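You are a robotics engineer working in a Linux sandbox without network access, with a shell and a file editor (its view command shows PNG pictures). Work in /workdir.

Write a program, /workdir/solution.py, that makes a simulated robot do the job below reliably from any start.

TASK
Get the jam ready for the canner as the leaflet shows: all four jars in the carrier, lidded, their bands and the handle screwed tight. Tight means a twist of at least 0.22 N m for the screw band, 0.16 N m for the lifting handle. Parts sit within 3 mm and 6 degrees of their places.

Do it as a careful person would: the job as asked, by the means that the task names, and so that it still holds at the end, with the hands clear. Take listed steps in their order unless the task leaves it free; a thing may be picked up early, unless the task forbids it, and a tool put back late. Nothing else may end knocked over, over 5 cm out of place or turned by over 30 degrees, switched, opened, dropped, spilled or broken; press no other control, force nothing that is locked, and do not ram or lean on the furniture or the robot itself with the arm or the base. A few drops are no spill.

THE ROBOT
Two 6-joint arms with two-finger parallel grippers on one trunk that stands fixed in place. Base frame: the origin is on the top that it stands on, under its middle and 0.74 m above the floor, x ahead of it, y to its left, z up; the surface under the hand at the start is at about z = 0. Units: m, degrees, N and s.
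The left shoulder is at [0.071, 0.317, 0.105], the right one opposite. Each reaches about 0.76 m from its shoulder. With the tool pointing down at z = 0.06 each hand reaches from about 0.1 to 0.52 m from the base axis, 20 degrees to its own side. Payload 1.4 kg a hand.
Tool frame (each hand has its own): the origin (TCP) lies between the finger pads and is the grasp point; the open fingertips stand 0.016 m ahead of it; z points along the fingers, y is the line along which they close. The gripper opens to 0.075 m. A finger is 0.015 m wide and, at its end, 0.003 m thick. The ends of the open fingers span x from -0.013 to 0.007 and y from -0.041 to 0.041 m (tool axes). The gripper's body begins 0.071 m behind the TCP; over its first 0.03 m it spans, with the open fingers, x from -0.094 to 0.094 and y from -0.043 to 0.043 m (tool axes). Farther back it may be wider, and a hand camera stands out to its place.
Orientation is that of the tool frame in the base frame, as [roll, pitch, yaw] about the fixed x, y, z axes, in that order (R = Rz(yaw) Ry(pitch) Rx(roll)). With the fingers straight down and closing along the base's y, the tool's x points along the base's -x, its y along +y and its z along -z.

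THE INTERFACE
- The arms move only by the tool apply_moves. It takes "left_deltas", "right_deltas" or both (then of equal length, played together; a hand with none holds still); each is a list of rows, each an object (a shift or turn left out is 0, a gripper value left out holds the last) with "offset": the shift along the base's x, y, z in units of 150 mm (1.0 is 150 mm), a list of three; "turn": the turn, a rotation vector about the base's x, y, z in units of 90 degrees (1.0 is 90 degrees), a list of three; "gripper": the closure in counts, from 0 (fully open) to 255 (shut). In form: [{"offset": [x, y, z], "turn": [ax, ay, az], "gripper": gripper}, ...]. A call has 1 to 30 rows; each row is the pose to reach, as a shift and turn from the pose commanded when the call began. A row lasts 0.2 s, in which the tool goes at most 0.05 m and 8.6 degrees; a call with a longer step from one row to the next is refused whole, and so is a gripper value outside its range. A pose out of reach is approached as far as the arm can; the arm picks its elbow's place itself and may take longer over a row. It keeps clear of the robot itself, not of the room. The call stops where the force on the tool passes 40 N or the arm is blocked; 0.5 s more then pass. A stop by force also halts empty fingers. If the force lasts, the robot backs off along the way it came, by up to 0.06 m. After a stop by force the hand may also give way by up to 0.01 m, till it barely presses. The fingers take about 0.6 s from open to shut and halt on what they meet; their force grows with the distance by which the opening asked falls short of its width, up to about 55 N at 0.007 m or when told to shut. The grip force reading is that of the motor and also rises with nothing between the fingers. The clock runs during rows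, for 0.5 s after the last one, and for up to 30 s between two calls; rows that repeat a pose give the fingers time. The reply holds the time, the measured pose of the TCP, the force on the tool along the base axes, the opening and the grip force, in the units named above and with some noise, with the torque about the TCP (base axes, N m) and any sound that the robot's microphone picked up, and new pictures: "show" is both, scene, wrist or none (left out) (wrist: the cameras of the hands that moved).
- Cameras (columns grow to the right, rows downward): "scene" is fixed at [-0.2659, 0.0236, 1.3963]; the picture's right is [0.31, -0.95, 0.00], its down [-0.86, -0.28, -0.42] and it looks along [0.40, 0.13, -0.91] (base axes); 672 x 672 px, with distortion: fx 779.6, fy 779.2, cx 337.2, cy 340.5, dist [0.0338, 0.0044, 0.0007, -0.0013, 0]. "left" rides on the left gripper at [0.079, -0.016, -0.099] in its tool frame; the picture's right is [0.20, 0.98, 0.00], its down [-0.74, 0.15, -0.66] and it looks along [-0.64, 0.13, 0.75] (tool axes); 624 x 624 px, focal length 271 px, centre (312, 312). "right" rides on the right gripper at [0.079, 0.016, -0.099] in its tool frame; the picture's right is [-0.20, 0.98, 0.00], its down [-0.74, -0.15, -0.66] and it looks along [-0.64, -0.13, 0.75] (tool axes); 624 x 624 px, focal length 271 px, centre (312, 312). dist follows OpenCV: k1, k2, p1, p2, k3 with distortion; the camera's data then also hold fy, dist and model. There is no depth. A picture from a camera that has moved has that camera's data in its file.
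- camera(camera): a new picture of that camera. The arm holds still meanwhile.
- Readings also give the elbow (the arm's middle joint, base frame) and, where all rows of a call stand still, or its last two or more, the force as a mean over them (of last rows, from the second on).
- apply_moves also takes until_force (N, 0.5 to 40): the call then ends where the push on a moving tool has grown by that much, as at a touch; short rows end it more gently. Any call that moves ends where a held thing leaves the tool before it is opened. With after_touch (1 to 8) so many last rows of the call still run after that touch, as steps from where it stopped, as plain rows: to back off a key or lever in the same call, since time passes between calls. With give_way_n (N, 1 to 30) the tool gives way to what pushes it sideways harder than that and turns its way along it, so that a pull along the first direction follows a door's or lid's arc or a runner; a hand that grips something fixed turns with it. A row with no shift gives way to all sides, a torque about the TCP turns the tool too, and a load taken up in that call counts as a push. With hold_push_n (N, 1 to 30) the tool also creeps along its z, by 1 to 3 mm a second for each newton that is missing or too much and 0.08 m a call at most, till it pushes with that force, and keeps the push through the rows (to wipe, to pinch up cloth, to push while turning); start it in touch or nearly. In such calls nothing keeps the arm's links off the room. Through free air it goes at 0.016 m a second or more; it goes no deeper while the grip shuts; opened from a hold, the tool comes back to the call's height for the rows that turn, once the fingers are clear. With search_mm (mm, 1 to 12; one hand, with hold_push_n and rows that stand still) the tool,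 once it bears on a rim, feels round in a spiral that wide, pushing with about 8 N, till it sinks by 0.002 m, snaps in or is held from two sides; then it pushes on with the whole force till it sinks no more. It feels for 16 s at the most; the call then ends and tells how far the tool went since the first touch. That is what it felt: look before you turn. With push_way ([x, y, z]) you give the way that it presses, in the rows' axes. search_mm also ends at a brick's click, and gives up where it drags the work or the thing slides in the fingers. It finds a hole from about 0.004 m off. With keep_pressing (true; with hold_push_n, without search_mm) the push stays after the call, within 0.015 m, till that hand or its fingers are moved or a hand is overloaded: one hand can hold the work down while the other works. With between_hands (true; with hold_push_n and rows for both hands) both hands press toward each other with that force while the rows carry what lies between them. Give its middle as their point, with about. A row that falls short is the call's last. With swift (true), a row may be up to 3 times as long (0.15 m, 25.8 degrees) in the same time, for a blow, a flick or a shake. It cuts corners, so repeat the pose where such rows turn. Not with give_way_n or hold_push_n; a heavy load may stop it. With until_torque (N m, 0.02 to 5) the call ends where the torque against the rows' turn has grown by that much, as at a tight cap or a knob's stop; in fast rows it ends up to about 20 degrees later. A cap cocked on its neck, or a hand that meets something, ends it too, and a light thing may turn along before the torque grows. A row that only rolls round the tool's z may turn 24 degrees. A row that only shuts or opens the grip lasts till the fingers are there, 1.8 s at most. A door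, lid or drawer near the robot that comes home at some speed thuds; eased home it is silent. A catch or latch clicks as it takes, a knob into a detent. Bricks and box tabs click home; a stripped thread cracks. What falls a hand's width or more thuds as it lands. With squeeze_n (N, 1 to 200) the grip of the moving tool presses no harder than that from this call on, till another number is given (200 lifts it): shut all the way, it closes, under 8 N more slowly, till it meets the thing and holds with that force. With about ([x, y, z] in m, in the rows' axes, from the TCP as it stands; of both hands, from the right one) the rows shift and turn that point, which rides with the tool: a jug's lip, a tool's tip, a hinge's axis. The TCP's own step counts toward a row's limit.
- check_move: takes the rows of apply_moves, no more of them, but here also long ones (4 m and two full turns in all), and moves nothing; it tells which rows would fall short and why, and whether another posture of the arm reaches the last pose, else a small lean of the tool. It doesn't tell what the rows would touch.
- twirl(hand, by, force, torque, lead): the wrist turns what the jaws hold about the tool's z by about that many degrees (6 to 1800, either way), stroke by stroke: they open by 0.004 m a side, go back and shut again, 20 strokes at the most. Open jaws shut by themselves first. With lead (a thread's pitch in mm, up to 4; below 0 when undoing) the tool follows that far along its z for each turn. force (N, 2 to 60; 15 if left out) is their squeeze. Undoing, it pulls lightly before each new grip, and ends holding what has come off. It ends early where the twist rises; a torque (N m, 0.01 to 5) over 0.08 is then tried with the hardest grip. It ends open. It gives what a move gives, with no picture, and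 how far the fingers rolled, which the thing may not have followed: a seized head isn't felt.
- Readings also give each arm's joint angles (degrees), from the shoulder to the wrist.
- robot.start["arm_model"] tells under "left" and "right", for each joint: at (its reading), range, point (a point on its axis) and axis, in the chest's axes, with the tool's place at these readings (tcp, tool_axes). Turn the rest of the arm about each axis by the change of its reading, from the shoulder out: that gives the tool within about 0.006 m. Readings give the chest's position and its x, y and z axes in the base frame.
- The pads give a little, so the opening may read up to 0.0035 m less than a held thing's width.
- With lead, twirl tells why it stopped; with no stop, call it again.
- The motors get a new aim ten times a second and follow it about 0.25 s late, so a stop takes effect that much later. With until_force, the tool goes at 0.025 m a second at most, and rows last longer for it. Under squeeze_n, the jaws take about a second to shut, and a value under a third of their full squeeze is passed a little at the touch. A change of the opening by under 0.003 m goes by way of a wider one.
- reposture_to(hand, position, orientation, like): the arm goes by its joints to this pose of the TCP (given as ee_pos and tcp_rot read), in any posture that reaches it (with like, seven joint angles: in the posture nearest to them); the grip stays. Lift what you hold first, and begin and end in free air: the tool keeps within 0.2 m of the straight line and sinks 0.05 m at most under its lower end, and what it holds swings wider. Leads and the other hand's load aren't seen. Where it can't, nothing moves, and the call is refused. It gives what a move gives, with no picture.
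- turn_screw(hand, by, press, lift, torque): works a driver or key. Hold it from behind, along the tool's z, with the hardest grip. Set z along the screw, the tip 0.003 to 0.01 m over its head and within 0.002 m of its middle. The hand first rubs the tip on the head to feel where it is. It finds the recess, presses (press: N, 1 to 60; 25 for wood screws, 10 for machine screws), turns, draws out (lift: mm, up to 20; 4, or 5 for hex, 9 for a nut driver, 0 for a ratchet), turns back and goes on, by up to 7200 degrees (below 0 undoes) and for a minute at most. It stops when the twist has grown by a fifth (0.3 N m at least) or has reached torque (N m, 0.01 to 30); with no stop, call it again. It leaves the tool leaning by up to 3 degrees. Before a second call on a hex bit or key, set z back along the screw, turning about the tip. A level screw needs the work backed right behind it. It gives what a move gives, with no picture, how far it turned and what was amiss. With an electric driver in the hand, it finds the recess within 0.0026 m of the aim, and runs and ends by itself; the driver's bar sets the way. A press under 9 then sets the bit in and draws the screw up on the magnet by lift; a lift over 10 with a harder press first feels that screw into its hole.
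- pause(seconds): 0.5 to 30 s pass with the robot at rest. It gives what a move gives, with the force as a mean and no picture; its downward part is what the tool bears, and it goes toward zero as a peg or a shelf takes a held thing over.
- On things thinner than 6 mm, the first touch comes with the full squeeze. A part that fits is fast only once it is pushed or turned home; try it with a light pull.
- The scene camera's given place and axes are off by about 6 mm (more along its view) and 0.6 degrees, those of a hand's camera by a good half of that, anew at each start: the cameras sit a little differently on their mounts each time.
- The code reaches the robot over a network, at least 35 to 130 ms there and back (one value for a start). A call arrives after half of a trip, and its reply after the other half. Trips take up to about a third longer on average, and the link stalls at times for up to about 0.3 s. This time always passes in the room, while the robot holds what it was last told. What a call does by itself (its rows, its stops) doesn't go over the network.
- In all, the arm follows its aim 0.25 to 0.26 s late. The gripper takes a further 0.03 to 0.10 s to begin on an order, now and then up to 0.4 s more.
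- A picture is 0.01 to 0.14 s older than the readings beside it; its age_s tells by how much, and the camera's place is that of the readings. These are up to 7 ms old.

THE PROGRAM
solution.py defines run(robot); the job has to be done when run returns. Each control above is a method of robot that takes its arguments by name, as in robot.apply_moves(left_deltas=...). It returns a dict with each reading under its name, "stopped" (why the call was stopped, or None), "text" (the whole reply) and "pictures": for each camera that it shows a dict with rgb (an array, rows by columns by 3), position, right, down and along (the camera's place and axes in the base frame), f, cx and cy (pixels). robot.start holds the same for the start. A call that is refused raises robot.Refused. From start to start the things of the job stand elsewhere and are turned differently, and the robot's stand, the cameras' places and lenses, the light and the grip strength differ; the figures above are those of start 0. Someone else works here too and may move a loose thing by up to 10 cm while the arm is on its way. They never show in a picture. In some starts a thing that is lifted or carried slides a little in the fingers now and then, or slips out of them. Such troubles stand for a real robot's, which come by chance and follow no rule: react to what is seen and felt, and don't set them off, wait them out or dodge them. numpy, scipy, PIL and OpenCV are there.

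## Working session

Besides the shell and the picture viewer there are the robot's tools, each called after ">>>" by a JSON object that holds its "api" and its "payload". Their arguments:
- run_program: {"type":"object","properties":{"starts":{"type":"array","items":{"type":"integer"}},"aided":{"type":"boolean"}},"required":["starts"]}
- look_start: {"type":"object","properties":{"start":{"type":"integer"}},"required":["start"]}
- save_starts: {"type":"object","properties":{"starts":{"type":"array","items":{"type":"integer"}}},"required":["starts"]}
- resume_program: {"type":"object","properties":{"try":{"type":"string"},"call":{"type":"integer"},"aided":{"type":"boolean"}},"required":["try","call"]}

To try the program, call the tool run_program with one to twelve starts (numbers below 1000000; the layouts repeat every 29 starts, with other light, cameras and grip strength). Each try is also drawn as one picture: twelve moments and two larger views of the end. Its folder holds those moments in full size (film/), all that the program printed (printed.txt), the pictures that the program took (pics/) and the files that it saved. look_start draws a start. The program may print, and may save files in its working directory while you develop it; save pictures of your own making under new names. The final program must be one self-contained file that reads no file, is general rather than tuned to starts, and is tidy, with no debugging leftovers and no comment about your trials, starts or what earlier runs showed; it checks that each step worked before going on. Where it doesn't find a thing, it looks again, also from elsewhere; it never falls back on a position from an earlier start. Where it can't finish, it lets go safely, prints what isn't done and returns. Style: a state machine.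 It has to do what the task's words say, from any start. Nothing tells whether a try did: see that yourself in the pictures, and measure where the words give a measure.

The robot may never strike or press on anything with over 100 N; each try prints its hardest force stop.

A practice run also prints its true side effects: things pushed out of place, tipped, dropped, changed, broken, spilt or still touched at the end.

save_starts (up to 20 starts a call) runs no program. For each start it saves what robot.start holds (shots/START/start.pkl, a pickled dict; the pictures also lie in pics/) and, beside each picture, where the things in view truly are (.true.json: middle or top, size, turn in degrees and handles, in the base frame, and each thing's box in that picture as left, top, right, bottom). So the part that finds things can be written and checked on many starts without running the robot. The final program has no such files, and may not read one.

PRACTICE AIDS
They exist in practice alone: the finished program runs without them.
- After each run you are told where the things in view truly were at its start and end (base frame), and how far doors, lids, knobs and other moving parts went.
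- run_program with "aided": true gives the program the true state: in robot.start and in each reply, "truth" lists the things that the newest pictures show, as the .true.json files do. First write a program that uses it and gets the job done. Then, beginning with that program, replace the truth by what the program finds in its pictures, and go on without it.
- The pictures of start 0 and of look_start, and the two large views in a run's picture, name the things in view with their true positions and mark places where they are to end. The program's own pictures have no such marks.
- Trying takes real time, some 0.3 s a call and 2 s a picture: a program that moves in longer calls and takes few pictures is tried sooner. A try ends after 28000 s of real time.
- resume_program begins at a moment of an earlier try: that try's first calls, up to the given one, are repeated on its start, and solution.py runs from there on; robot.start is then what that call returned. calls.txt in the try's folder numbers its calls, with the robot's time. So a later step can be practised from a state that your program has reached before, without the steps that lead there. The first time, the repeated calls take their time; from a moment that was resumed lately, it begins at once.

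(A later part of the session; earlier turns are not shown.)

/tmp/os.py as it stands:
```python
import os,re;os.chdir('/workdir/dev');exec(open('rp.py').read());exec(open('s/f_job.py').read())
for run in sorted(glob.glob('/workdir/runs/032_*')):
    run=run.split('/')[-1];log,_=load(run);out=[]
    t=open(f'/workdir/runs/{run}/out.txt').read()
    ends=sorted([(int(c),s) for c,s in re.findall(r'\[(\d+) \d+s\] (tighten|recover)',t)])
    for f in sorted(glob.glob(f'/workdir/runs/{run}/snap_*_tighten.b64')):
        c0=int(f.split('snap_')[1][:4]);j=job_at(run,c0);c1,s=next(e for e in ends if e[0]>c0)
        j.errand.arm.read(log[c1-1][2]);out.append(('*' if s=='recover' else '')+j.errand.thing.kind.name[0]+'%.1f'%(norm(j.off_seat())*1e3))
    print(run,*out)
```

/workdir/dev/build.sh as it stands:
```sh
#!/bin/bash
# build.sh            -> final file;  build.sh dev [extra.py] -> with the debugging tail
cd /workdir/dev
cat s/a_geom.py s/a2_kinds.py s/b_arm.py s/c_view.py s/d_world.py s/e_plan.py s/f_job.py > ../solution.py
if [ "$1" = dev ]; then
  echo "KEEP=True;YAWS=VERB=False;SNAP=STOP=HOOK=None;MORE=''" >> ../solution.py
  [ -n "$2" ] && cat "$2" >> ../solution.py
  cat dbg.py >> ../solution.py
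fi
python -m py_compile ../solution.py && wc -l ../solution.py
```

```bash
cd /workdir/dev; cat s/f_job*
```

```text
# ---------------------------------------------------------------- the job

MOST_ATTEMPTS, MOST_TROUBLES, MOST_ERRANDS, MOST_MAPS = 4, 30, 70, 3
MOST_IDLE_TWIST, MOST_SLIDE = 0.25, 0.008
STILL_ROWS = 4      # the arm comes to rest before a picture


class Job:
    """The state machine: each state is a method that returns the next one."""

    def __init__(self, robot):
        self.robot, self.world = robot, World(robot)
        self.planner = Planner(self.world)
        self.errand, self.active, self.doubts = None, None, []
        self.troubles = self.errands = self.surveys = self.maps = self.given_up = 0
        self.calibrated = False

    def run(self):
        state, last_resorts = self.start, iter([self.set_down, self.withdraw, self.report])
        while state:
            try:
                state = state()
            except (Trouble, self.robot.Refused) as trouble:
                print(f"{state.__name__}: {trouble}")
                self.troubles += 1
                self.planner.liked_roll = rad([0, 50, -50][self.troubles % 3])
                state = self.recover if self.troubles < MOST_TROUBLES + 2 * MOST_ATTEMPTS else next(last_resorts)

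    # -- moving and looking

    def travel(self, arm, stance, **options):
        """Go to a stance by a clear route; the other arm makes way first."""
        world = self.world
        if self.active not in (None, arm):
            self.park()
        self.active = arm
        way = self.planner.route(arm, stance_of(arm, *arm.pose()), stance, world.held and (world.held, *world.in_hand()))
        if way is None:
            raise NoRoute(f"no clear route for the {arm.name} arm")
        world.belief.loosen(arm.errors[6:9], [0.0004] * 3)
        return arm.follow(way, **options)

    def park(self):
        self.travel(self.active, np.array([0.25, rad(65) * self.active.side, 0.24, 0, rad(25)]))
        self.active = None

    def observe(self, arm, reply):
        view = View(arm, reply["pictures"][arm.name])
        self.world.find_carrier(view)
        if self.calibrated and not self.world.held:
            self.world.map_table(view)
        return view

    def look_from(self, arm, stance):
        return self.observe(arm, self.travel(arm, stance, hold=STILL_ROWS, show="wrist"))

    def glance(self, arm, point, roll, **options):
        """Look at a point of the table from a lookout; None if no route leads there."""
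        try:
            return self.look_from(arm, self.planner.lookout(arm, point, roll, **options))
        except NoRoute:
            return None

    def rise(self, arm, height, **options):
        """Go straight up by that much, or as far as the arm reaches, and look."""
        stance = stance_of(arm, *arm.pose())
        pose = pose_of(arm, raised(arm, stance, stance[2] + height, spare=-0.5))
        return self.observe(arm, arm.line(*pose, hold=STILL_ROWS, show="wrist", **options))

    def tour(self, roll):
        """The views in which the two hands see the whole table, one after another."""
        for arm in sorted(self.world.arms, key=lambda arm: arm is not self.active):
            for radius, angle in ((0.2, -60), (0.55, -45), (0.55, 0), (0.2, 0), (0.2, 60), (0.55, 45)):
                yield self.glance(arm, arm.base + polar(radius, rad(angle) * arm.side + roll / 3), roll, height=0.25)

    def pose_for(self, foot, turned=0.0):
        """The tool's pose that has the held part upright with its foot there, and turned on clockwise by that much."""
        offset, turn = self.world.in_hand()
        axes = about(2, self.errand.place_heading - turned) @ turn.T
        return foot - axes @ offset, axes

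    def holds(self, arm, kind):
        return abs(arm.width - 2 * kind.radius + 0.001) < 0.004

    def shut_on(self, arm, kind, squeeze):
        arm.shut(squeeze)
        if not self.holds(arm, kind):
            raise Trouble(f"the jaws didn't close on the {kind.name}")

    def open_gently(self, arm, width):
        """Stop pressing, and only then open the jaws."""
        self.world.held = None
        arm.line(*arm.pose(), rows=2, wrench=np.zeros(6))
        arm.open(width)

    def hopeful(self):
        """Whether the errand is worth another attempt."""
        return self.errand.attempts < MOST_ATTEMPTS * (2 if self.errand.thing.kind.thread else 1) and self.troubles < MOST_TROUBLES

    def off_seat(self):
        """How far the held part is beside its target."""
        return at(self.world.carried(*self.errand.arm.pose())[0] - self.planner.target(self.errand), 0)

    def give_up(self, errand, doubt):
        """Leave a part on its seat as it is, and go on with the others."""
        self.doubts.append(f"a {errand.thing.kind.name} {doubt}")
        self.world.seated[errand.thing.kind].add(errand.seat)
        return self.choose

    def turn(self, angle, press=0.0, side=0.0, pace=rad(5)):
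        """Turn the hand clockwise about the seated part's axis; with a press, that screws the part on."""
        errand, arm, kind = self.errand, self.errand.arm, self.errand.thing.kind
        foot = at(self.planner.target(errand), self.world.carried(*arm.pose())[0][2] if press else errand.level())
        path = arm.joints(*self.pose_for(foot, np.linspace(0, angle, int(abs(angle) / pace) + 2 if angle else 6)[1:]))
        errand.place_heading -= angle
        errand.turned += max(angle, 0) if press else 0
        arm.follow(path, seat_wrench(arm, kind, path[-1], press, side), hold=0)

    # -- states: finding things

    def start(self):
        for arm in self.world.arms:
            position, _ = arm.pose()
            arm.line(at(position, 0.21), attitude(bearing(position - arm.base), rad(25)))
        for self.active in self.world.arms:
            self.park()
        return self.seek_carrier

    def seek_carrier(self):
        for roll in rad([0, 50, -50]):
            if any(self.world.carrier_seen_in for _ in self.tour(roll)):
                return self.calibrate
        print("The carrier is nowhere to be seen.")
        return self.finish

    def calibrate(self):
        """Each hand looks at the carrier from several sides, which shows the errors of its arm."""
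        for arm in sorted(self.world.arms, key=lambda arm: span(self.world.centre() - arm.base)):
            for roll, lean in ((0, None), (65, None), (0, rad(34)), (-65, None), (0, rad(9))):
                self.glance(arm, self.world.centre(), rad(roll), lean=lean)
        if not self.world.attuned:
            raise Trouble("the carrier's dots weren't made out")
        self.calibrated = True
        return self.survey

    def survey(self):
        """Look the table over; while parts are missing, again from other sides."""
        for roll in rad([0, 55, -55]):
            for _ in self.tour(roll):
                if self.surveys and not self.world.missing():
                    return self.choose
            self.surveys += 1
            self.world.find_leaflet()
            if not self.world.missing():
                break
        self.given_up = self.world.missing()
        return self.choose

    def choose(self):
        kind = next((kind for kind in PARTS if self.world.empty_seats(kind)), None)
        self.errand, self.errands = None, self.errands + 1
        if kind is None or self.troubles >= MOST_TROUBLES or self.errands > MOST_ERRANDS:
            return self.finish
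        if self.world.missing() > self.given_up:
            return self.survey
        self.errand = self.planner.errand(kind)
        if self.errand:
            return self.approach
        print(f"No {kind.name} is in sight and within reach.")
        self.world.loose, self.maps = [], self.maps + 1
        return self.survey if self.maps < MOST_MAPS else self.finish

    # -- states: one errand

    def approach(self):
        """Go over the part and look, as it may have been moved; go lower and look till two looks agree."""
        errand, world = self.errand, self.world
        arm, thing, kind = errand.arm, errand.thing, errand.thing.kind
        planned = world.foot(thing)
        arm.open(opening(kind))
        for low in (False, True, True, True):
            foot = world.foot(thing)
            position, axes = grip_pose(kind, foot + UP * clear_of(kind), errand.pick_heading, errand.lean)
            world.belief.loosen(thing.index, [0.003, 0.003])
            if low:
                view = self.observe(arm, arm.line(position, axes, hold=STILL_ROWS, show="wrist"))
            else:
                view = self.look_from(arm, raised(arm, stance_of(arm, position, axes), max(0.165, position[2] + 0.04)))
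            if thing.seen_in is not view:
                world.forget(thing)
                if world.missing() > self.given_up:
                    raise Trouble(f"the {kind.name} isn't where it was")
                return self.choose
            if span(world.foot(thing) - planned) > 0.012 or not self.planner.can_grip(errand):
                return self.choose
            if low and span(world.foot(thing) - foot) < 0.003:
                break
        return self.grasp

    def grasp(self):
        errand, world = self.errand, self.world
        arm, kind = errand.arm, errand.thing.kind
        position, axes = grip_pose(kind, world.foot(errand.thing), errand.pick_heading, errand.lean)
        arm.settle(position + UP * clear_of(kind), axes, (0.002, 0.002, 0.005))
        arm.line(position, axes, step=0.008)
        arm.settle(position, axes, (0.0012, 0.0012, 0.0015))
        self.shut_on(arm, kind, kind.squeeze)
        world.take(arm, errand.thing)
        return self.regrip if errand.turned else self.lift

    def lift(self):
        arm, kind = self.errand.arm, self.world.held
        self.world.find_held(self.rise(arm, LIFT, step=0.005, wrench=[0, 0, kind.weight, 0, 0, 0]))
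        return self.carry

    def carry(self):
        errand, world, arm, planned = self.errand, self.world, self.errand.arm, self.planner.target(self.errand)
        errand.placed = False
        view = self.look_from(arm, stance_of(arm, *self.pose_for(planned + UP * errand.hover())))
        if not self.holds(arm, world.held):
            raise Trouble(f"the {world.held.name} has left the hand")
        world.find_held(view)
        unseen = errand.seat is not None and not errand.attempts and not world.dots_seen(view)
        if unseen or span(self.planner.target(errand) - planned) > 0.012:
            raise Trouble("the carrier isn't seen where it was")
        return self.place

    def place(self):
        """Set the part down with a light press; its height tells whether it has gone in.

        After a miss, aim a little nearer or farther, the way in which the camera judges least well.
        """
        errand, world, arm = self.errand, self.world, self.errand.arm
        target = self.planner.target(errand) + polar((0, 0, 0.002, -0.002)[errand.misses % 4], errand.place_heading)
        above = self.pose_for(target + UP * (errand.hover() - 0.007))
        arm.line(*above, step=0.004)
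        arm.settle(*above, (0.0007, 0.0007, 0.003) if errand.spot is None else (0.003,) * 3)
        arm.line(*self.pose_for(target + UP * (errand.hover() - 0.013)), step=0.003, hold=0)
        arm.line(*self.pose_for(target - UP * 0.001), step=0.003, rows=3, wrench=[0, 0, -3, 0, 0, 0])
        if errand.spot is None and world.carried(*arm.pose())[0][2] > target[2] + 0.005:
            errand.misses += 1
            raise Trouble(f"the {world.held.name} doesn't go in")
        errand.placed = True
        return self.engage if errand.stroke else self.release

    def engage(self):
        """Turn the part back on its thread to where the stroke begins, and grip it hard."""
        errand = self.errand
        self.turn(min(errand.place_heading - errand.stroke[0], 0), press=3)
        self.shut_on(errand.arm, errand.thing.kind, 200)
        return self.screw

    def screw(self):
        """One stroke of the free run."""
        errand, thread = self.errand, self.errand.thing.kind.thread
        self.turn(0, thread.press)
        self.turn(min(errand.place_heading - errand.stroke[1], errand.run_left()), thread.press)
        self.turn(0)
        return self.tug

    def tug(self):
        """The handle would topple if let go before its thread has caught: try it with a light pull."""
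        errand, arm = self.errand, self.errand.arm
        if errand.thing.kind is HANDLE and not errand.caught:
            position, axes = arm.pose()
            arm.line(position + UP * 0.007, axes, step=0.003)
            if arm.pose()[0][2] > position[2] + 0.004:
                errand.turned, errand.misses = 0.0, errand.misses + 1
                raise Trouble("the handle's thread hasn't caught")
            errand.caught = True
            self.turn(0)
        return self.regrip

    def regrip(self):
        """Open, go back to where the next stroke begins and grip again."""
        errand, arm, kind = self.errand, self.errand.arm, self.errand.thing.kind
        firm = errand.run_left() < 3 * STEP
        arm.open(opening(kind))
        self.world.hold(kind, UP * kind.pad, errand.lean)
        self.turn(errand.place_heading - (errand.firm_stroke if firm else errand.stroke)[0], pace=rad(7))
        self.shut_on(arm, kind, 200)
        return self.tighten if firm else self.screw

    def tighten(self):
        """One firm stroke, in short steps. In the first one the part still runs freely, which shows what the twist
        reads by itself at each heading; the part is tight once the twist stays well over that."""
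        errand, arm, thread = self.errand, self.errand.arm, self.errand.thing.kind.thread
        self.world.belief.loosen(self.world.carrier, CREEP / 2)
        self.turn(0, 0.8 * thread.firm_press, 0.6 * errand.side)
        rises = []
        while (step := round((errand.place_heading - errand.firm_stroke[1]) / STEP)) > 0 and not errand.tight:
            self.turn(STEP, thread.firm_press, errand.side, pace=rad(3.5))
            rises.append(arm.moment[2] - errand.idle_twists.setdefault(step, min(arm.moment[2], MOST_IDLE_TWIST)))
            errand.tight = max(sum(rises[-3:]) / 3, rises[-1] / 1.7) >= thread.tight
        self.turn(0, 0.8 * thread.firm_press)   # the side push goes first: without the press it would shift the carrier
        self.turn(0)
        if norm(self.off_seat()) > MOST_SLIDE:
            raise Trouble("the carrier has slid")
        return self.release if errand.tight or errand.overrun() else self.regrip

    def release(self):
        self.open_gently(self.errand.arm, opening(self.errand.thing.kind))
        return self.check

    def check(self):
        """Draw the hand up and see that the part sits straight on its seat; in doubt, look from other sides too."""
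        errand, arm, kind = self.errand, self.errand.arm, self.errand.thing.kind
        view, there, places = self.rise(arm, clear_of(kind) + 0.015, step=0.01), False, []
        if errand.seat is None:
            return self.choose
        for roll in (None, 50, -50):
            view = self.glance(arm, self.planner.target(errand), rad(roll)) if roll else view
            foot = at(self.planner.target(errand), kind.home if errand.tight else errand.level())
            if view is None or not (errand.tight or view.shows(kind, foot)):
                continue
            there, measured = True, view.measure(RIMS[kind], foot) if kind in RIMS else (foot, False)
            if measured and not measured[1]:
                places.clear()
                break
            places += measured[:1] if measured else []
        if not there:
            print(f"The {kind.name} is not on its seat.")
        elif places or kind.thread and not errand.tight:
            doubt = "may sit crooked" if places else "may not be screwed tight"
            print(f"The {kind.name} {doubt}.")
            errand.thing = Thing(kind, self.world.belief.add([*places, foot][0][:2], [0.002, 0.002]), level=foot[2])
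            return self.refit if self.hopeful() and not errand.overrun() else self.give_up(errand, doubt)
        else:
            self.world.seated[kind].add(errand.seat)
        return self.choose

    # -- states: when something is amiss, and the end

    def refit(self):
        """Go back to a part that sits crooked or loose, to place it anew or to screw it on further."""
        errand, arm, kind = self.errand, self.errand.arm, self.errand.thing.kind
        errand.pick_heading, errand.tight = errand.place_heading, False
        errand.attempts += 1
        over = grip_pose(kind, self.world.foot(errand.thing) + UP * clear_of(kind), errand.pick_heading, errand.lean)
        view = self.look_from(arm, stance_of(arm, *over))
        if kind in RIMS and (measured := view.measure(RIMS[kind], self.world.foot(errand.thing))):
            self.world.belief.x[errand.thing.index] = measured[0][:2]
        return self.grasp

    def recover(self):
        """After a trouble: screw on, or try again with the part in the hand, or put it down, or look for it."""
        errand, world = self.errand, self.world
        if errand is None or self.active is not errand.arm:
            if self.active:
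                self.rise(self.active, 0.02)
            return self.finish if self.troubles >= MOST_TROUBLES else self.choose if self.calibrated else self.seek_carrier
        arm, kind = errand.arm, errand.thing.kind
        errand.attempts += 1
        self.planner.setbacks[kind, arm, errand.lean] += 1
        hopeful, holding = self.hopeful(), world.held and self.holds(arm, kind)
        if world.held and errand.turned:
            heading = np.mean(errand.stroke) + wrap(heading_and_lean(arm.pose()[1])[0] - np.mean(errand.stroke))
            errand.place_heading, errand.turned = heading, errand.turned - max(heading - errand.place_heading, 0)
            errand.side *= 0.94
            if holding and norm(self.off_seat()) > MOST_SLIDE:
                world.belief.x[world.carrier[:2]] += self.off_seat()[:2]
                world.belief.loosen(world.carrier, 2 * CREEP)
            elif holding and hopeful:
                return self.tighten if errand.idle_twists else self.tug
        elif holding:
            view = self.rise(arm, errand.hover(), step=0.005, wrench=[0, 0, kind.weight, 0, 0, 0])
            world.find_held(view)
            if hopeful and errand.seat is not None and not world.dots_seen(view):
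                self.glance(arm, world.centre(), 0.0, lean=errand.lean, height=0.25)
            self.errand = self.planner.redirect(errand, to_seat=hopeful and errand.seat is not None)
            return self.carry
        self.open_gently(arm, opening(kind))
        if errand.placed and hopeful:
            return self.check
        self.errand, below = None, at(arm.pose()[0], 0)
        self.rise(arm, clear_of(kind) + 0.015, step=0.01)
        if errand.placed and errand.seat is not None:
            return self.give_up(errand, "may not sit right")
        self.glance(arm, below, self.planner.liked_roll)
        return self.choose

    def finish(self):
        self.errand = None
        if self.active:
            self.park()
        return self.report

    def set_down(self):
        """When nothing else works: lower what the hand holds till it touches."""
        if self.world.held:
            position, axes = self.active.pose()
            self.active.line(position - UP * self.world.carried(position, axes)[0][2], axes, step=0.005, until_force=20)
        return self.withdraw

    def withdraw(self):
        if self.active:
            self.open_gently(self.active, FULL_OPENING)
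            self.rise(self.active, 0.06)
        return self.report

    def report(self):
        left = [f"{len(self.world.empty_seats(kind))} {kind.name}(s) not in place"
                for kind in PARTS if self.world.empty_seats(kind)] + self.doubts
        print("Not done: " + ", ".join(left) if left else "The jam is ready for the canner.")


def run(robot):
    Job(robot).run()
```

```bash
cd /workdir/dev; cat s/d_world*; cat /tmp/g6.py; cat /tmp/s1.py; cat pl1.py; cat rp.py
```

```text
# ---------------------------------------------------------------- what stands where

CREEP = np.array([0.002, 0.002, rad(1.5)])    # how far the carrier may shift and turn under the work
ARM_PLAY = np.r_[rad([0.05, 0.1, 0.1, 0.2, 0.2, 0.2]), [0.0015] * 3, np.zeros(8)]


@dataclass(eq=False)
class Thing:
    """A loose part that stands at this level."""
    kind: Kind
    index: np.ndarray
    level: float = 0.0
    clearest: float = 0.0
    seen_in: View = None


class World:
    """The map of the table, kept up to date from the pictures."""

    def __init__(self, robot):
        self.belief = Belief()
        self.arms = [Arm(robot, name, self.belief) for name in ("left", "right")]
        self.arms[0].other, self.arms[1].other = self.arms[::-1]
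        self.carrier = self.belief.add(np.zeros(3), [1.0, 1.0, 1.0])   # x, y and turn
        self.grip = self.belief.add(np.zeros(6), np.zeros(6))          # the held part's place and turn in the hand
        self.spread = self.belief.add([0.0], [0.0])
        self.carrier_seen_in = self.held = self.leaflet = None
        self.attuned = set()    # the arms that have seen the carrier's dots
        self.loose, self.seated = [], {kind: set() for kind in PARTS}
        self.bare, self.paper = np.zeros(GRID.shape[:2], bool), np.zeros(GRID.shape[:2], bool)

    def foot(self, thing):
        return at(self.belief.x[thing.index], thing.level)

    def centre(self):
        return at(self.belief.x[self.carrier], 0)

    def seat(self, kind, number):
        """The point on the table under a part's place on the carrier."""
        turn = self.belief.x[self.carrier[2]] + (2 * number + 1) * np.pi / 4
        return self.centre() + polar(0 if kind is HANDLE else POCKET_CIRCLE, turn)

    def lane(self, heading):
        """The nearest heading from which the carrier's dots are seen between the jars."""
        return heading + wrap(4 * (self.belief.x[self.carrier[2]] - heading)) / 4

    def empty_seats(self, kind):
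        return [number for number in range(1 if kind is HANDLE else 4) if number not in self.seated[kind]]

    def missing(self):
        """How many parts are neither seated nor known on the table."""
        return sum(max(len(self.empty_seats(kind)) - len(self.parts(kind)), 0) for kind in PARTS)

    def parts(self, kind):
        return [thing for thing in self.loose if thing.kind is kind]

    def forget(self, thing):
        self.loose = [other for other in self.loose if other is not thing]

    def fit(self, view, marks, index, pose, play=None):
        """Take in the marks of a thing whose pose(states) rests on the states at index.

        With play they are beyond doubt: if they don't fit, the thing has crept by that much or the arm is a little off.
        """
        def residual(x):
            return view.misses(marks, *pose(x), view.camera(x), x[:, self.spread])

        self.belief.reset(self.spread, 0.0, EDGE_SPREAD)
        index = np.r_[view.arm.errors, view.arm.jitter, self.spread, index]
        return (self.belief.update(index, residual, gate=5) or play is not None
                and self.belief.update(index, residual, gate=4, play=np.r_[ARM_PLAY, np.zeros(6), EDGE_SPREAD, play]))

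    def dots_seen(self, view):
        return self.carrier_seen_in is view and view.arm in self.attuned

    def fit_standing(self, view, marks, index, play=None):
        return self.fit(view, marks, index, lambda x: (at(x[:, index], 0), np.eye(3)), play)

    def find_carrier(self, view):
        """By its dots if this arm has found them there before; else by its outline first."""
        spots = view.spots()
        if view.arm in self.attuned and self.fit_dots(view, self.match_dots(view, spots, np.zeros(1), 14)[0], 3):
            return
        known = [self.centre()] if self.carrier_seen_in else []
        traces = [(*traced, foot) for foot in known + list(view.hints(CARRIER)) if (traced := view.trace(CARRIER, foot))]
        if not traces:
            return
        marks, share, foot = max(traces, key=lambda trace: trace[1])
        if not (known and share > 0.25 and self.fit_standing(view, marks, self.carrier[:2], CREEP[:2] if share > 0.5 else None)):
            if share < 0.5:
                return
            self.belief.loosen(view.arm.errors, 3 * ARM_PLAY)
            self.belief.reset(self.carrier, np.r_[foot[:2], self.belief.x[self.carrier[2]]], [0.05, 0.05, 1.0])
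            self.fit_standing(view, marks, self.carrier[:2])
            self.attuned.clear()
        self.carrier_seen_in = view
        marks, change = self.match_dots(view, spots, rad(np.arange(-45, 45, 0.5)), 3)
        if len(marks.points) >= 2 * 5:
            if not self.attuned:
                self.belief.reset(self.carrier[2:], self.belief.x[self.carrier[2]] + change, rad(30))
            self.fit_dots(view, marks, 5)

    def match_dots(self, view, spots, changes, reach):
        """Lay the pattern over the spots, turned by one of the changes and shifted by up to `reach` pixels."""
        pattern = self.centre() + DOTS @ undo(about(2, self.belief.x[self.carrier[2]] + changes))
        ways = np.vstack([spots, [-99, -99]]) - view.project(pattern)[:, :, None]
        trials = np.vstack([np.argwhere(norm(ways, axis=-1) < reach), [0, 0, -1]])
        gaps = norm(ways[trials[:, 0]] - ways[tuple(trials.T)][:, None, None], axis=-1)[..., :-1]
        best = (np.clip(1 - gaps.min(-1, initial=9) / 4, 0, 1).sum(1) - norm(ways[tuple(trials.T)], axis=1) / 30).argmax()
        dots, matches = np.nonzero(gaps[best] < 3)
        return (Marks(np.repeat(DOTS[dots], 2, 0), np.tile(np.eye(2), (len(dots), 1)), spots[matches].ravel(), 0.3, False),
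                changes[trials[best, 0]])

    def fit_dots(self, view, marks, fewest):
        def pose(x):
            return at(x[:, self.carrier], 0), about(2, x[:, self.carrier[2]])

        count = len(marks.points) // 2
        if count < fewest or not self.fit(view, marks, self.carrier, pose, CREEP if count >= 5 else None):
            return False
        self.attuned.add(view.arm)
        self.carrier_seen_in = view
        return True

    def find_parts(self, view, kind):
        known, taken = self.parts(kind), []
        places = [foot for foot in [*map(self.foot, known), *view.hints(kind)]
                  if norm(foot - view.camera()[0]) < 0.5 and span(foot - self.centre()) > CARRIER.radius
                  and min(span(foot), *(span(foot - arm.base) for arm in self.arms)) > 0.07]
        traces = [(*traced, foot) for foot in places if (traced := view.trace_part(kind, foot))]
        for marks, share, foot in sorted(traces, key=lambda trace: -trace[1]):
            thing = next((thing for thing in known if span(self.foot(thing) - foot) < 0.055), None)
            if share < (0.25 if thing and len(marks.points) > 32 else 0.42) or any(span(foot - other) < 0.055 for other in taken):
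                continue
            taken.append(foot)
            marks.noise += 12 * (1 - share) ** 2
            if thing is None or not self.fit_standing(view, marks, thing.index):
                index = self.belief.add(foot[:2], [0.03, 0.03]) if share > (0.7 if thing else 0.55) else None
                if index is None or not self.fit_standing(view, marks, index, np.zeros(2) if thing else None):
                    continue
                if thing is None:
                    thing = Thing(kind, index)
                    self.loose.append(thing)
                thing.index = index
            if kind is HANDLE and (collar := view.collar(self.foot(thing))):
                self.fit_standing(view, collar, thing.index)
            thing.clearest, thing.seen_in = max(thing.clearest, share), view

    def map_table(self, view):
        """Note the parts in view, drop those whose place is seen empty or taken, and note where the table is bare."""
        for kind in PARTS:
            self.find_parts(view, kind)
        origin, table = view.camera()[0], view.colours["table"]
        self.loose = [thing for thing in self.loose if thing.seen_in is view or norm(self.foot(thing) - origin) > 0.45
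                      or view.share(table, self.foot(thing) + UP * thing.kind.grip_height, 0.7 * thing.kind.radius) < 0.8]
        self.loose = [thing for thing in self.loose if not any(
            other.clearest > thing.clearest and span(self.foot(other) - self.foot(thing)) < 0.035 for other in self.loose)]
        near = norm(GRID - origin, axis=-1) < 0.55
        self.bare |= near & (view.from_above(table, 0) > 0.9)
        self.paper |= near & (view.from_above(view.colours["grey"], 0) > 0.9)

    def find_leaflet(self):
        """Fit the leaflet's lower edge: paper behind it, bare table before it and at both ends."""
        signs = np.float32(self.paper & ~self.bare) - self.bare
        offsets = CELL * vector(*np.meshgrid(np.arange(-30, 31), np.arange(-66, 67), indexing="ij"), 0)
        best = 0.3
        for turn in rad(np.arange(-25, 26, 2.5)):
            depth, along, _ = np.moveaxis(offsets @ about(2, turn), -1, 0)
            strip = (abs(depth) < 0.025) & (abs(along) < LEAFLET_WIDTH / 2 + 0.04)
            pattern = np.float32(strip * np.where((depth > 0) & (abs(along) < LEAFLET_WIDTH / 2), 1, -1))
            score = cv2.filter2D(signs, -1, pattern, borderType=cv2.BORDER_CONSTANT) / strip.sum() * (GRID[..., 0] > 0.35)
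            if score.max() > best:
                best, self.leaflet = score.max(), (GRID.reshape(-1, 3)[score.argmax()], turn)

    def take(self, arm, thing):
        """The arm's jaws have closed on this part."""
        position, axes = arm.pose()
        point = axes.T @ (self.foot(thing) + UP * thing.kind.grip_height - position) * [1, 0, 1]
        self.hold(thing.kind, point, heading_and_lean(axes)[1])
        self.forget(thing)

    def hold(self, kind, point, lean):
        """A part is upright between jaws of that lean, with its gripped middle at this point in tool axes."""
        self.belief.reset(self.grip, np.r_[point, 0, lean, 0], np.r_[0.002, 0.0003, 0.002, rad([0.6, 0.6, 0])])
        self.held = kind

    def in_hand(self, x=None):
        """The held part's foot and axes in the tool's frame."""
        grip = (self.belief.x if x is None else x)[..., self.grip]
        axes = about(0, grip[..., 3]) @ DOWN @ about(1, grip[..., 4])
        return grip[..., :3] - axes[..., 2] * self.held.grip_height, axes

    def carried(self, position, axes, x=None):
        foot, turn = self.in_hand(x)
        return position + apply(axes, foot), axes @ turn

    def find_held(self, view):
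        """See how the held part sits in the hand; if not as thought, it has slid."""
        def pose(x):
            return self.carried(*view.tool(x), x)

        for slide, reach in ((0.0004, 0.1), (0.005, 0.35)):
            self.belief.loosen(self.grip, [0.0002 + slide / 2, 0, slide, 0, 0.004 + 6 * slide, 0])
            traced = view.trace(self.held, *pose(self.belief.x), reach)
            found = bool(traced) and len(traced[0].points) >= 12 and self.fit(view, traced[0], self.grip, pose)
            if self.held is HANDLE:
                collar = view.collar(*pose(self.belief.x))
                found = bool(collar) and self.fit(view, collar, self.grip, pose)
            if found:
                return True
        return False

    def posts(self, but=None):
        """What stands about, save at one place, as upright cylinders: x, y, radius and height."""
        posts = [(*self.foot(thing)[:2], thing.kind.radius, thing.kind.height) for thing in self.loose]
        posts += [(*self.seat(kind, number)[:2], kind.radius, kind.home + kind.height)
                  for kind in PARTS for number in self.seated[kind]]
        posts = [post for post in posts if but is None or span(np.array(post[:2]) - but[:2]) > 0.01]
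        return np.array([*posts, *MAST, (*self.centre()[:2], CARRIER.radius, POCKET_TOP)])


import os,re;os.chdir('/workdir/dev');exec(open('rp.py').read());exec(open('s/f_job.py').read())
np.set_printoptions(precision=0,suppress=True,linewidth=250)
j=job_at('035_start91',404);W=j.world;P=j.planner
t=W.parts(BAND)[0];foot=W.foot(t);print(foot*1e3,P.liked_roll,P.setbacks.values())
for arm in W.arms[1:]:
    headings=bearing(foot-arm.base)+ROLLS
    position,axes=grip_pose(BAND,foot+UP*np.array([0,clear_of(BAND)])[:,None,None,None],headings,LEANS[:,None])
    least=P.room(arm,position,axes,hand_balls(arm,opening(BAND)),foot).min(0)
    print('   ',deg(ROLLS))
    for l,r in zip(LEANS,least):
        if r.max()>-.02: print('%3.0f'%deg(l),np.clip(r*1e3,-99,99))
    print(P.grips(arm,BAND,foot))
arm=W.arms[1]
for spot in P.free_spots([arm]):
    ways=P.settings(arm,BAND,spot);costs,headings=P.grips(arm,BAND,foot)
    for c,l,e in ways:
        if not np.isfinite(costs[l]): continue
        E=Errand(arm,t,LEANS[l],headings[l],**e);position,axes=grip_pose(BAND,foot,E.pick_heading,E.lean)
        over=grip_pose(BAND,spot+UP*E.hover(),E.place_heading,E.lean);load=(BAND,axes.T@(foot-position),axes.T)
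        s0=stance_of(arm,position+UP*LIFT,axes);r=P.route(arm,s0,stance_of(arm,*over),load,foot)
        balls=hand_balls(arm,2*BAND.radius,load)
        print(spot*1e3,deg(LEANS[l]),r is not None,[round(float(P.room(arm,*pose_of(arm,s0+[0,0,z,0,0]),balls,foot))*1e3) for z in np.arange(0,.15,.015)])
print(P.errand(BAND))
import os,re,sys;os.chdir('/workdir/dev');exec(open('rp.py').read());exec(open('s/f_job.py').read())
runs=sorted(glob.glob('/workdir/runs/03[125]_*'),key=lambda d:int(d.split('start')[1])%29)[int(sys.argv[1])::2]
for d in runs:
    run=d.split('/')[-1];t=open(d+'/out.txt').read();m=re.search(r'\[(\d+) \d+s\] choose === band',t)
    if not m: continue
    j=job_at(run,int(m[1]));W=j.world;P=j.planner;P.liked_roll=0;out=''
    W.loose=[t for t in W.loose if t.kind is HANDLE]
    for n in range(4):
        W.seated[BAND]=set(range(4))-{n};best=None
        ways=[(c,a,l,e) for a in W.arms for c,l,e in P.seatings(a,BAND)]
        if not ways: out+=' | NONE';continue
        c,a,l,e=min(ways,key=lambda w:w[0]);b=bearing(W.seat(BAND,n)-a.base)
        out+=' | %s r%.0f l%.0f %.0f [%.0f %.0f] %.0f c%.1f n%d'%(a.name[0],span(W.seat(BAND,n)-a.base)*1e3,deg(LEANS[l]),deg(np.ptp(e['stroke'])),*deg(np.array(e['firm_stroke'])-b),e['side'],c,len(ways))
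    W.seated[BAND]=set(range(4));W.loose=[];out+=' || h n%d'%sum(len(P.seatings(a,HANDLE)) for a in W.arms)
    print(int(run.split('start')[1])%29,run[1:3],out,flush=True)
# planner check on all layouts (truth as map)
exec(open('lib.py').read())
import ds,pickle,sys,time,types,glob
from lay import layout
st=ds.load(0)[0];extra={s%29:ds.load(s)[2] for s in ds.STARTS}
def world_of(k):
    T=extra.get(k) or layout(k);W=World(types.SimpleNamespace(start=st));W.bare[:]=(abs(GRID[...,1])<.7)&(GRID[...,0]<.75)
    for t in T:
        kd=TN.get(t['name']);c=np.array(t['centre'])
        if kd is CARRIER: W.belief.x[W.carrier]=[*c[:2],rad(t['yaw'])]
        elif kd: W.loose.append(Thing(kd,W.belief.add(c[:2],[0,0]),clearest=1))
        elif t['name']=='leaflet':
            a=rad(t['yaw']+90);W.leaflet=(at(c,0)-polar(.093,a),a);W.bare&=((GRID-W.leaflet[0])@about(2,a))[...,0]<0
        else: W.bare&=span(GRID-c)>.05
    return W
if __name__=='__main__':
  for k in map(int,sys.argv[1].split(',')) if len(sys.argv)>1 else range(29):
    W=world_of(k);P=Planner(W);out='';t0=time.time();n0=len(W.loose)
    for kind in PARTS:
        while W.empty_seats(kind) and len(out)<400:
            if not W.parts(kind): out+=' (unknown)';W.seated[kind].add(W.empty_seats(kind)[0]);continue
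            e=P.errand(kind)
            if e is None: out+=f' FAIL {kind.name} {[W.foot(t)[:2] for t in W.parts(kind)]}';W.seated[kind]=set(range(4 if kind is not HANDLE else 1));W.loose=[t for t in W.loose if t.kind is not kind];break
            out+=f" {kind.name[0] if e.seat is not None else '>'}{e.arm.name[0].upper()}{deg(e.lean):.0f}"+(f'/{deg(np.ptp(e.stroke)):.0f}/{deg(np.ptp(e.firm_stroke)):.0f}/{e.side:.0f}' if e.stroke else '')
            if e.seat is None: W.belief.x[e.thing.index]=e.spot[:2]
            else: W.loose.remove(e.thing);W.seated[kind].add(e.seat)
    print(k,n0,out,'%.0fs'%(time.time()-t0),flush=True)
# helpers to replay logged views offline
exec(open('lib.py').read())
import pickle,types,base64,zlib,io,glob
_st=pickle.load(open('/workdir/shots/0/start.pkl','rb'))
def load(run): return pickle.load(open(f'/workdir/runs/{run}/log.pkl','rb'))
def job_at(run,call):
    f=[f for f in sorted(glob.glob(f'/workdir/runs/{run}/snap_*')) if int(f.split('snap_')[1][:4])<=call][-1]
    class U(pickle.Unpickler):
        def persistent_load(s,p): return None if p=='robot' else 'view' if p=='view' else globals()[p[1]] if p[0]=='cls' else globals()[p[1].upper()]
    return U(io.BytesIO(zlib.decompress(base64.b64decode(open(f).read())))).load()
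def view_of(W,v):
    a=[a for a in W.arms if a.name==v['hand']][0];a.q=v['q'];a.slack=np.zeros(6);a.width=v['width'];a.mount=v['mount'];a.table_colour=v['table']
    im=cv2.imdecode(v['jpg'],1);im=np.pad(im,((0,624-len(im)),(0,0),(0,0)))
    return View(a,dict(rgb=im,f=v['f'],cx=312,cy=312)),im
def true_of(v,kind):
    return [(np.array(t['centre'])-UP*{CARRIER:.013,JAR:.035,LID:.0075,BAND:.0105,HANDLE:.062}[kind],t['tilt'],t['yaw']) for t in v['truth'] if TN.get(t['name']) is kind]
```

```bash
cd /workdir/dev; cat dbg.py; cat res.sh; ls ../runs | tail -15; grep -n "reach" ../runs/035_start57/out.txt | head -20; grep -n "reach" ../runs/035_start62/out.txt | head
```

```text
# ================= debugging tail (development only)
import pickle,builtins,traceback,base64,zlib,os,time as _time,copy
np.set_printoptions(precision=1,suppress=True,linewidth=220)
_out=open('out.txt','w');_log=[];_T={};_G={'calls':0,'time':0,'views':[],'last':None}
def dp(*a): builtins.print(*a,file=_out,flush=True)
def print(*a): builtins.print(*a);dp('!!',*a)
TN={'jar carrier':CARRIER,'jam jar':JAR,'jar lid':LID,'screw band':BAND,'lifting handle':HANDLE}
def tr(kind,p):
    c=[t for t in (_G['last'] or {}).get('truth',[]) if TN.get(t['name']) is kind]
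    if not c: return None
    t=min(c,key=lambda t:span(np.array(t['centre'])-p));f=np.array(t['centre'])-UP*{CARRIER:.013,JAR:.035,LID:.0075,BAND:.0105,HANDLE:.062}[kind]
    return (f,t['tilt'],t['yaw']) if span(f-p)<.06 else None
class Spy:
    def __init__(s,r): s.r=r;s.Refused=r.Refused;s.start=r.start
    def __getattr__(s,n):
        def f(**k):
            _G['calls']+=1;o=getattr(s.r,n)(**k)
            if 'time' in o and 'left_ee_pos' in o: _G['time']=o['time']
            if o.get('pictures'): _G['last']=o
            _log.append((n,k,{x:v for x,v in o.items() if x!='pictures'}))
            ex=[l for l in o['text'].split('\n') if l.strip() and not l.startswith(('left_','right_','chest','time','left joints','right joints','truth','picture'))]
            if ex and not (len(ex)==1 and ex[0].startswith('stops so far')): dp('    text',_G['calls'],ex)
            return o
        return f
_V=View.__init__
def _vi(s,arm,pic):
    _V(s,arm,pic);_G['views'].append(dict(call=_G['calls'],hand=arm.name,q=s.q,width=arm.width,jpg=cv2.imencode('.png',pic['rgb'][:440])[1] if KEEP else None,f=pic['f'],truth=_G['last'].get('truth'),x=arm.belief.x.copy(),state=_G.get('state'),mount=arm.mount,table=arm.table_colour,job=_G['info']()))
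View.__init__=_vi
def truth_seat(kind,n,W):
    c=tr(CARRIER,W.centre())
    if c is None: return None
    S=[at(c[0],0)+polar(0 if kind is HANDLE else .066,rad(c[2]+45+90*k)) for k in range(4)]
    return min(S,key=lambda s:span(s-W.seat(kind,n)))
def snap(job,state):
    W=job.world;keep=[(t,t.seen_in) for t in W.loose];j=copy.copy(job)
    class P(pickle.Pickler):
        def persistent_id(s,o): return 'robot' if isinstance(o,Spy) else 'view' if isinstance(o,View) else ('kind',o.name) if isinstance(o,Kind) else ('cls',o.__name__) if isinstance(o,type) and o.__name__ in('Job','World','Arm','Belief','Planner','Errand','Thing') else None
    import io;b=io.BytesIO();P(b).dump(job)
    open(f"snap_{_G['calls']:04d}_{state}.b64",'w').write(base64.b64encode(zlib.compress(b.getvalue())).decode())
def unsnap(s,robot):
    class U(pickle.Unpickler):
        def persistent_load(s,p): return robot if p=='robot' else 'view' if p=='view' else globals()[p[1]] if p[0]=='cls' else globals()[p[1].upper()]
    import io;return U(io.BytesIO(zlib.decompress(base64.b64decode(s)))).load()
def wrap_state(name):
    f=getattr(Job,name)
    def g(s):
        _G['state']=name;W=s.world
        if name in('choose','engage','carry','tighten'): snap(s,name)
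        if STOP and STOP(s,name): return None
        n=f(s);e=s.errand;m=''
        try:
            if name=='calibrate' or name=='survey':
                for a in W.arms:
                    x=W.belief.x[a.errors];sd=np.sqrt(np.diag(W.belief.cov)[a.errors]);m+=f'\n   {a.name[0]} {deg(x[:6])} {x[6:12]*1e3} sd {deg(sd[:6])} {sd[6:12]*1e3}'
                m+=f'\n   missing {W.missing()} n {len(W.loose)} C {W.centre()*1e3} leaflet {W.leaflet and (W.leaflet[0]*1e3,deg(W.leaflet[1]))}'
            elif name=='choose' and e and n==s.approach:
                f0=W.foot(e.thing);t=s.planner.target(e);a=e.arm
                m=f'=== {e.thing.kind.name} {a.name} lean {deg(e.lean):.0f} from {f0[:2]*1e3} r{span(f0-a.base)*1e3:.0f} roll {deg(e.pick_heading-bearing(f0-a.base)):.0f} to {e.seat} {t[:2]*1e3} r{span(t-a.base)*1e3:.0f} roll {deg(e.place_heading-bearing(t-a.base)):.0f} stroke {e.stroke and deg(np.array([*e.stroke,*e.firm_stroke])-bearing(t-a.base))} {e.side} cost {e.cost:.1f}'
            elif name=='approach':
                t=tr(e.thing.kind,W.foot(e.thing));m=f'seen-true {t and (W.foot(e.thing)-t[0])*1e3}'
            elif name in('lift','carry') and W.held:
                p,R=W.carried(*e.arm.pose());t=tr(W.held,p);g=W.belief.x[W.grip]
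                m=f'w {e.arm.width} grip {g[:3]*1e3} tilt {deg(g[3:5]-[0,e.lean])} sd {np.sqrt(np.diag(W.belief.cov)[W.grip[:3]])*1e3} held {_G.get("held")}'
                if t:
                    if name=='carry' and e.seat is not None and (S:=truth_seat(W.held,e.seat,W)) is not None: m+=f' REL {((p-W.seat(W.held,e.seat))-(t[0]-S))*1e3} dots {_G.get("dots") is _G["view"]} car {W.carrier_seen_in is _G["view"]}'
                    else: m+=f' abs {(p-t[0])*1e3}'
                    m+=f' truetilt {t[1]}'
            elif name=='place' and W.held:
                m=f'off {(W.carried(*e.arm.pose())[0]-s.planner.target(e))*1e3} F {e.arm.force} -> {n.__name__}'
            elif name=='check' and e.seat is not None:
                k=e.thing.kind;p=at(s.planner.target(e),k.home);t=tr(k,p);S=truth_seat(k,e.seat,W);M=_G.pop('M',None)
                m=f'share {_G.pop("sh",None)} measured {M and ((M[0]-p)*1e3,bool(M[1]))} true {t and S is not None and ((t[0]-at(S,k.home))*1e3,t[1])} {yaws(s)}'
            elif name in('screw','regrip','tighten','engage'):
                m=f'turned {deg(e.turned):.0f} w {e.arm.width} '+' '.join(_G.pop('tw',[]))
            elif name=='tug': m=f'{_G.pop("ln",None)}'
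            elif name=='recover': m=f'-> {n.__name__}'
        except Exception: m=traceback.format_exc()
        dp(f"[{_G['calls']} {_G['time']:.0f}s] {name}",m)
        return n
    g.__name__=name;setattr(Job,name,g)
for _n in ('start seek_carrier calibrate survey choose approach grasp lift carry place engage screw tug regrip tighten release check refit recover finish '+MORE).split(): wrap_state(_n)
_fd=World.fit_dots
def _fd2(s,v,*a):
    r=_fd(s,v,*a)
    if r: _G['dots']=v
    return r
World.fit_dots=_fd2
_fh=World.find_held
def _fh2(s,v): _G['view']=v;r=_fh(s,v);_G['held']=r;return r
World.find_held=_fh2
def yaws(s):
    e=s.errand;k=e.thing.kind
    if not k.thread: return ''
    p=s.planner.target(e);a=tr(k,p);b=tr(JAR if k is BAND else CARRIER,p)
    return f'yaw {a and a[2]} below {b and b[2]} diff {a and b and (a[2]-b[2])%360}'
_turn=Job.turn
def _turn2(s,angle,press=0,side=0,**k):
    a=s.errand.arm;K=s.errand.thing.kind
    if YAWS and _G['state']=='tighten' and not press and 'truth' in _G['last']:
        s.robot.camera(camera=a.name);p=s.planner.target(s.errand);c=tr(CARRIER,s.world.centre());j=tr(JAR,p);S=truth_seat(K,s.errand.seat,s.world)
        _G.setdefault('tw',[]).append(yaws(s)+f' car {c and (c[0][:2]*1e3,c[2])} jar {j and S is not None and ((j[0]-S)*1e3,j[1])} gaps {deg(a.aim-a.q)}')
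    _turn(s,angle,press,side,**k)
    if press>5:
        off=(s.world.carried(*a.pose())[0]-s.planner.target(s.errand))*1e3
        _G.setdefault('tw',[]).append(f'[{deg(s.errand.turned):.0f} {a.force[2]:.0f}/{span(a.force):.0f} M{a.moment[2]:.2f} z{off[2]:.0f}]')
Job.turn=_turn2
_me=View.measure
def _me2(s,k,f): _G['M']=_me(s,k,f);return _G['M']
View.measure=_me2
_sh=View.shows
def _sh2(s,k,f): _G['sh']=round(float(s.share(s.colours[k.colour],f+UP*k.grip_height,k.radius)),2);return _sh(s,k,f)
View.shows=_sh2
_ln=Arm.line
def _ln2(s,p,R,*a,**k):
    z=s.pose()[0][2];r=_ln(s,p,R,*a,**k)
    if _G['state']=='tug': _G['ln']=(round((s.pose()[0][2]-z)*1e3,1),s.force)
    return r
Arm.line=_ln2
_settle=Arm.settle
def _settle2(s,p,R,w):
    c=_G['calls'];e0=(s.pose()[0]-p)*1e3;_settle(s,p,R,w)
    if VERB or _G['calls']-c>3: dp('     settle',e0,'->',(s.pose()[0]-p)*1e3,deg(rotvec(s.pose()[1]@R.T)),_G['calls']-c)
Arm.settle=_settle2
def run(robot):
    spy=Spy(robot);_G['last']=robot.start
    try:
        if SNAP:
            _G['calls']=CALL0;job=unsnap(SNAP,spy);job.__dict__.setdefault('doubts',[]);first=getattr(job,FIRST);job.start=first
            for a in job.world.arms: a.read(robot.start)
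        else: job=Job(spy)
        _G['info']=lambda:(job.errand and job.errand.thing.kind.name,job.errand and job.errand.seat,job.world.held and job.world.held.name)
        if HOOK: HOOK(job)
        job.run()
    except Exception: dp(traceback.format_exc());raise
    finally: pickle.dump((_log,_G['views']),open('log.pkl','wb'));dp('END calls',_G['calls'],'time',_G['time'],'cpu',_time.process_time())
#!/bin/bash
# res.sh RUN CALL STATE [extra.py]: build a program that goes on from that snapshot
cd /workdir/dev
f=$(printf "../runs/$1/snap_%04d_$3.b64" $2)
{ echo "SNAP='$(cat $f)';FIRST='$3';CALL0=$2;VERB=False;YAWS=True"; [ -n "$4" ] && cat $4; } > xr.py
./build.sh dev xr.py
032_start86
033_start69
034_start62
035_start42
035_start46
035_start48
035_start51
035_start53
035_start57
035_start59
035_start63
035_start65
035_start67
035_start91
035_start98
175:    text 364 ["left hand out of reach, approached as far as the arm can: row 1 (row 1: the arm would meet the robot's body; short by 0.003 m and 1.0 degrees)", 'stops so far: 1, the hardest at 40 N']
178:    text 366 ["left hand out of reach, approached as far as the arm can: row 1 (row 1: the arm would meet the robot's body; short by 0.003 m and 0.0 degrees)", 'stops so far: 1, the hardest at 40 N']
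179:!! tighten: the left arm was stopped: out of reach
181:    text 369 ["left hand out of reach, approached as far as the arm can: row 2 (row 2: the arm would meet the robot's body; short by 0.008 m and 2.0 degrees)", 'stops so far: 1, the hardest at 40 N']
182:!! tighten: the left arm was stopped: out of reach
184:    text 372 ["left hand out of reach, approached as far as the arm can: row 3 (row 3: the arm would meet the robot's body; short by 0.014 m and 4.0 degrees)", 'stops so far: 1, the hardest at 40 N']
185:!! tighten: the left arm was stopped: out of reach
187:    text 375 ["left hand out of reach, approached as far as the arm can: row 3 (row 3: the arm would meet the robot's body; short by 0.009 m and 3.0 degrees)", 'stops so far: 1, the hardest at 40 N']
188:!! tighten: the left arm was stopped: out of reach
190:    text 378 ["left hand out of reach, approached as far as the arm can: row 3 (row 3: the arm would meet the robot's body; short by 0.011 m and 3.0 degrees)", 'stops so far: 1, the hardest at 40 N']
191:!! tighten: the left arm was stopped: out of reach
193:    text 381 ["left hand out of reach, approached as far as the arm can: row 3 (row 3: the arm would meet the robot's body; short by 0.012 m and 3.0 degrees)", 'stops so far: 1, the hardest at 40 N']
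194:!! tighten: the left arm was stopped: out of reach
196:    text 384 ["left hand out of reach, approached as far as the arm can: row 3 (row 3: the arm would meet the robot's body; short by 0.011 m and 3.0 degrees)", 'stops so far: 1, the hardest at 40 N']
197:!! tighten: the left arm was stopped: out of reachgrep: ../runs/035_start62/out.txt: No such file or directory
```

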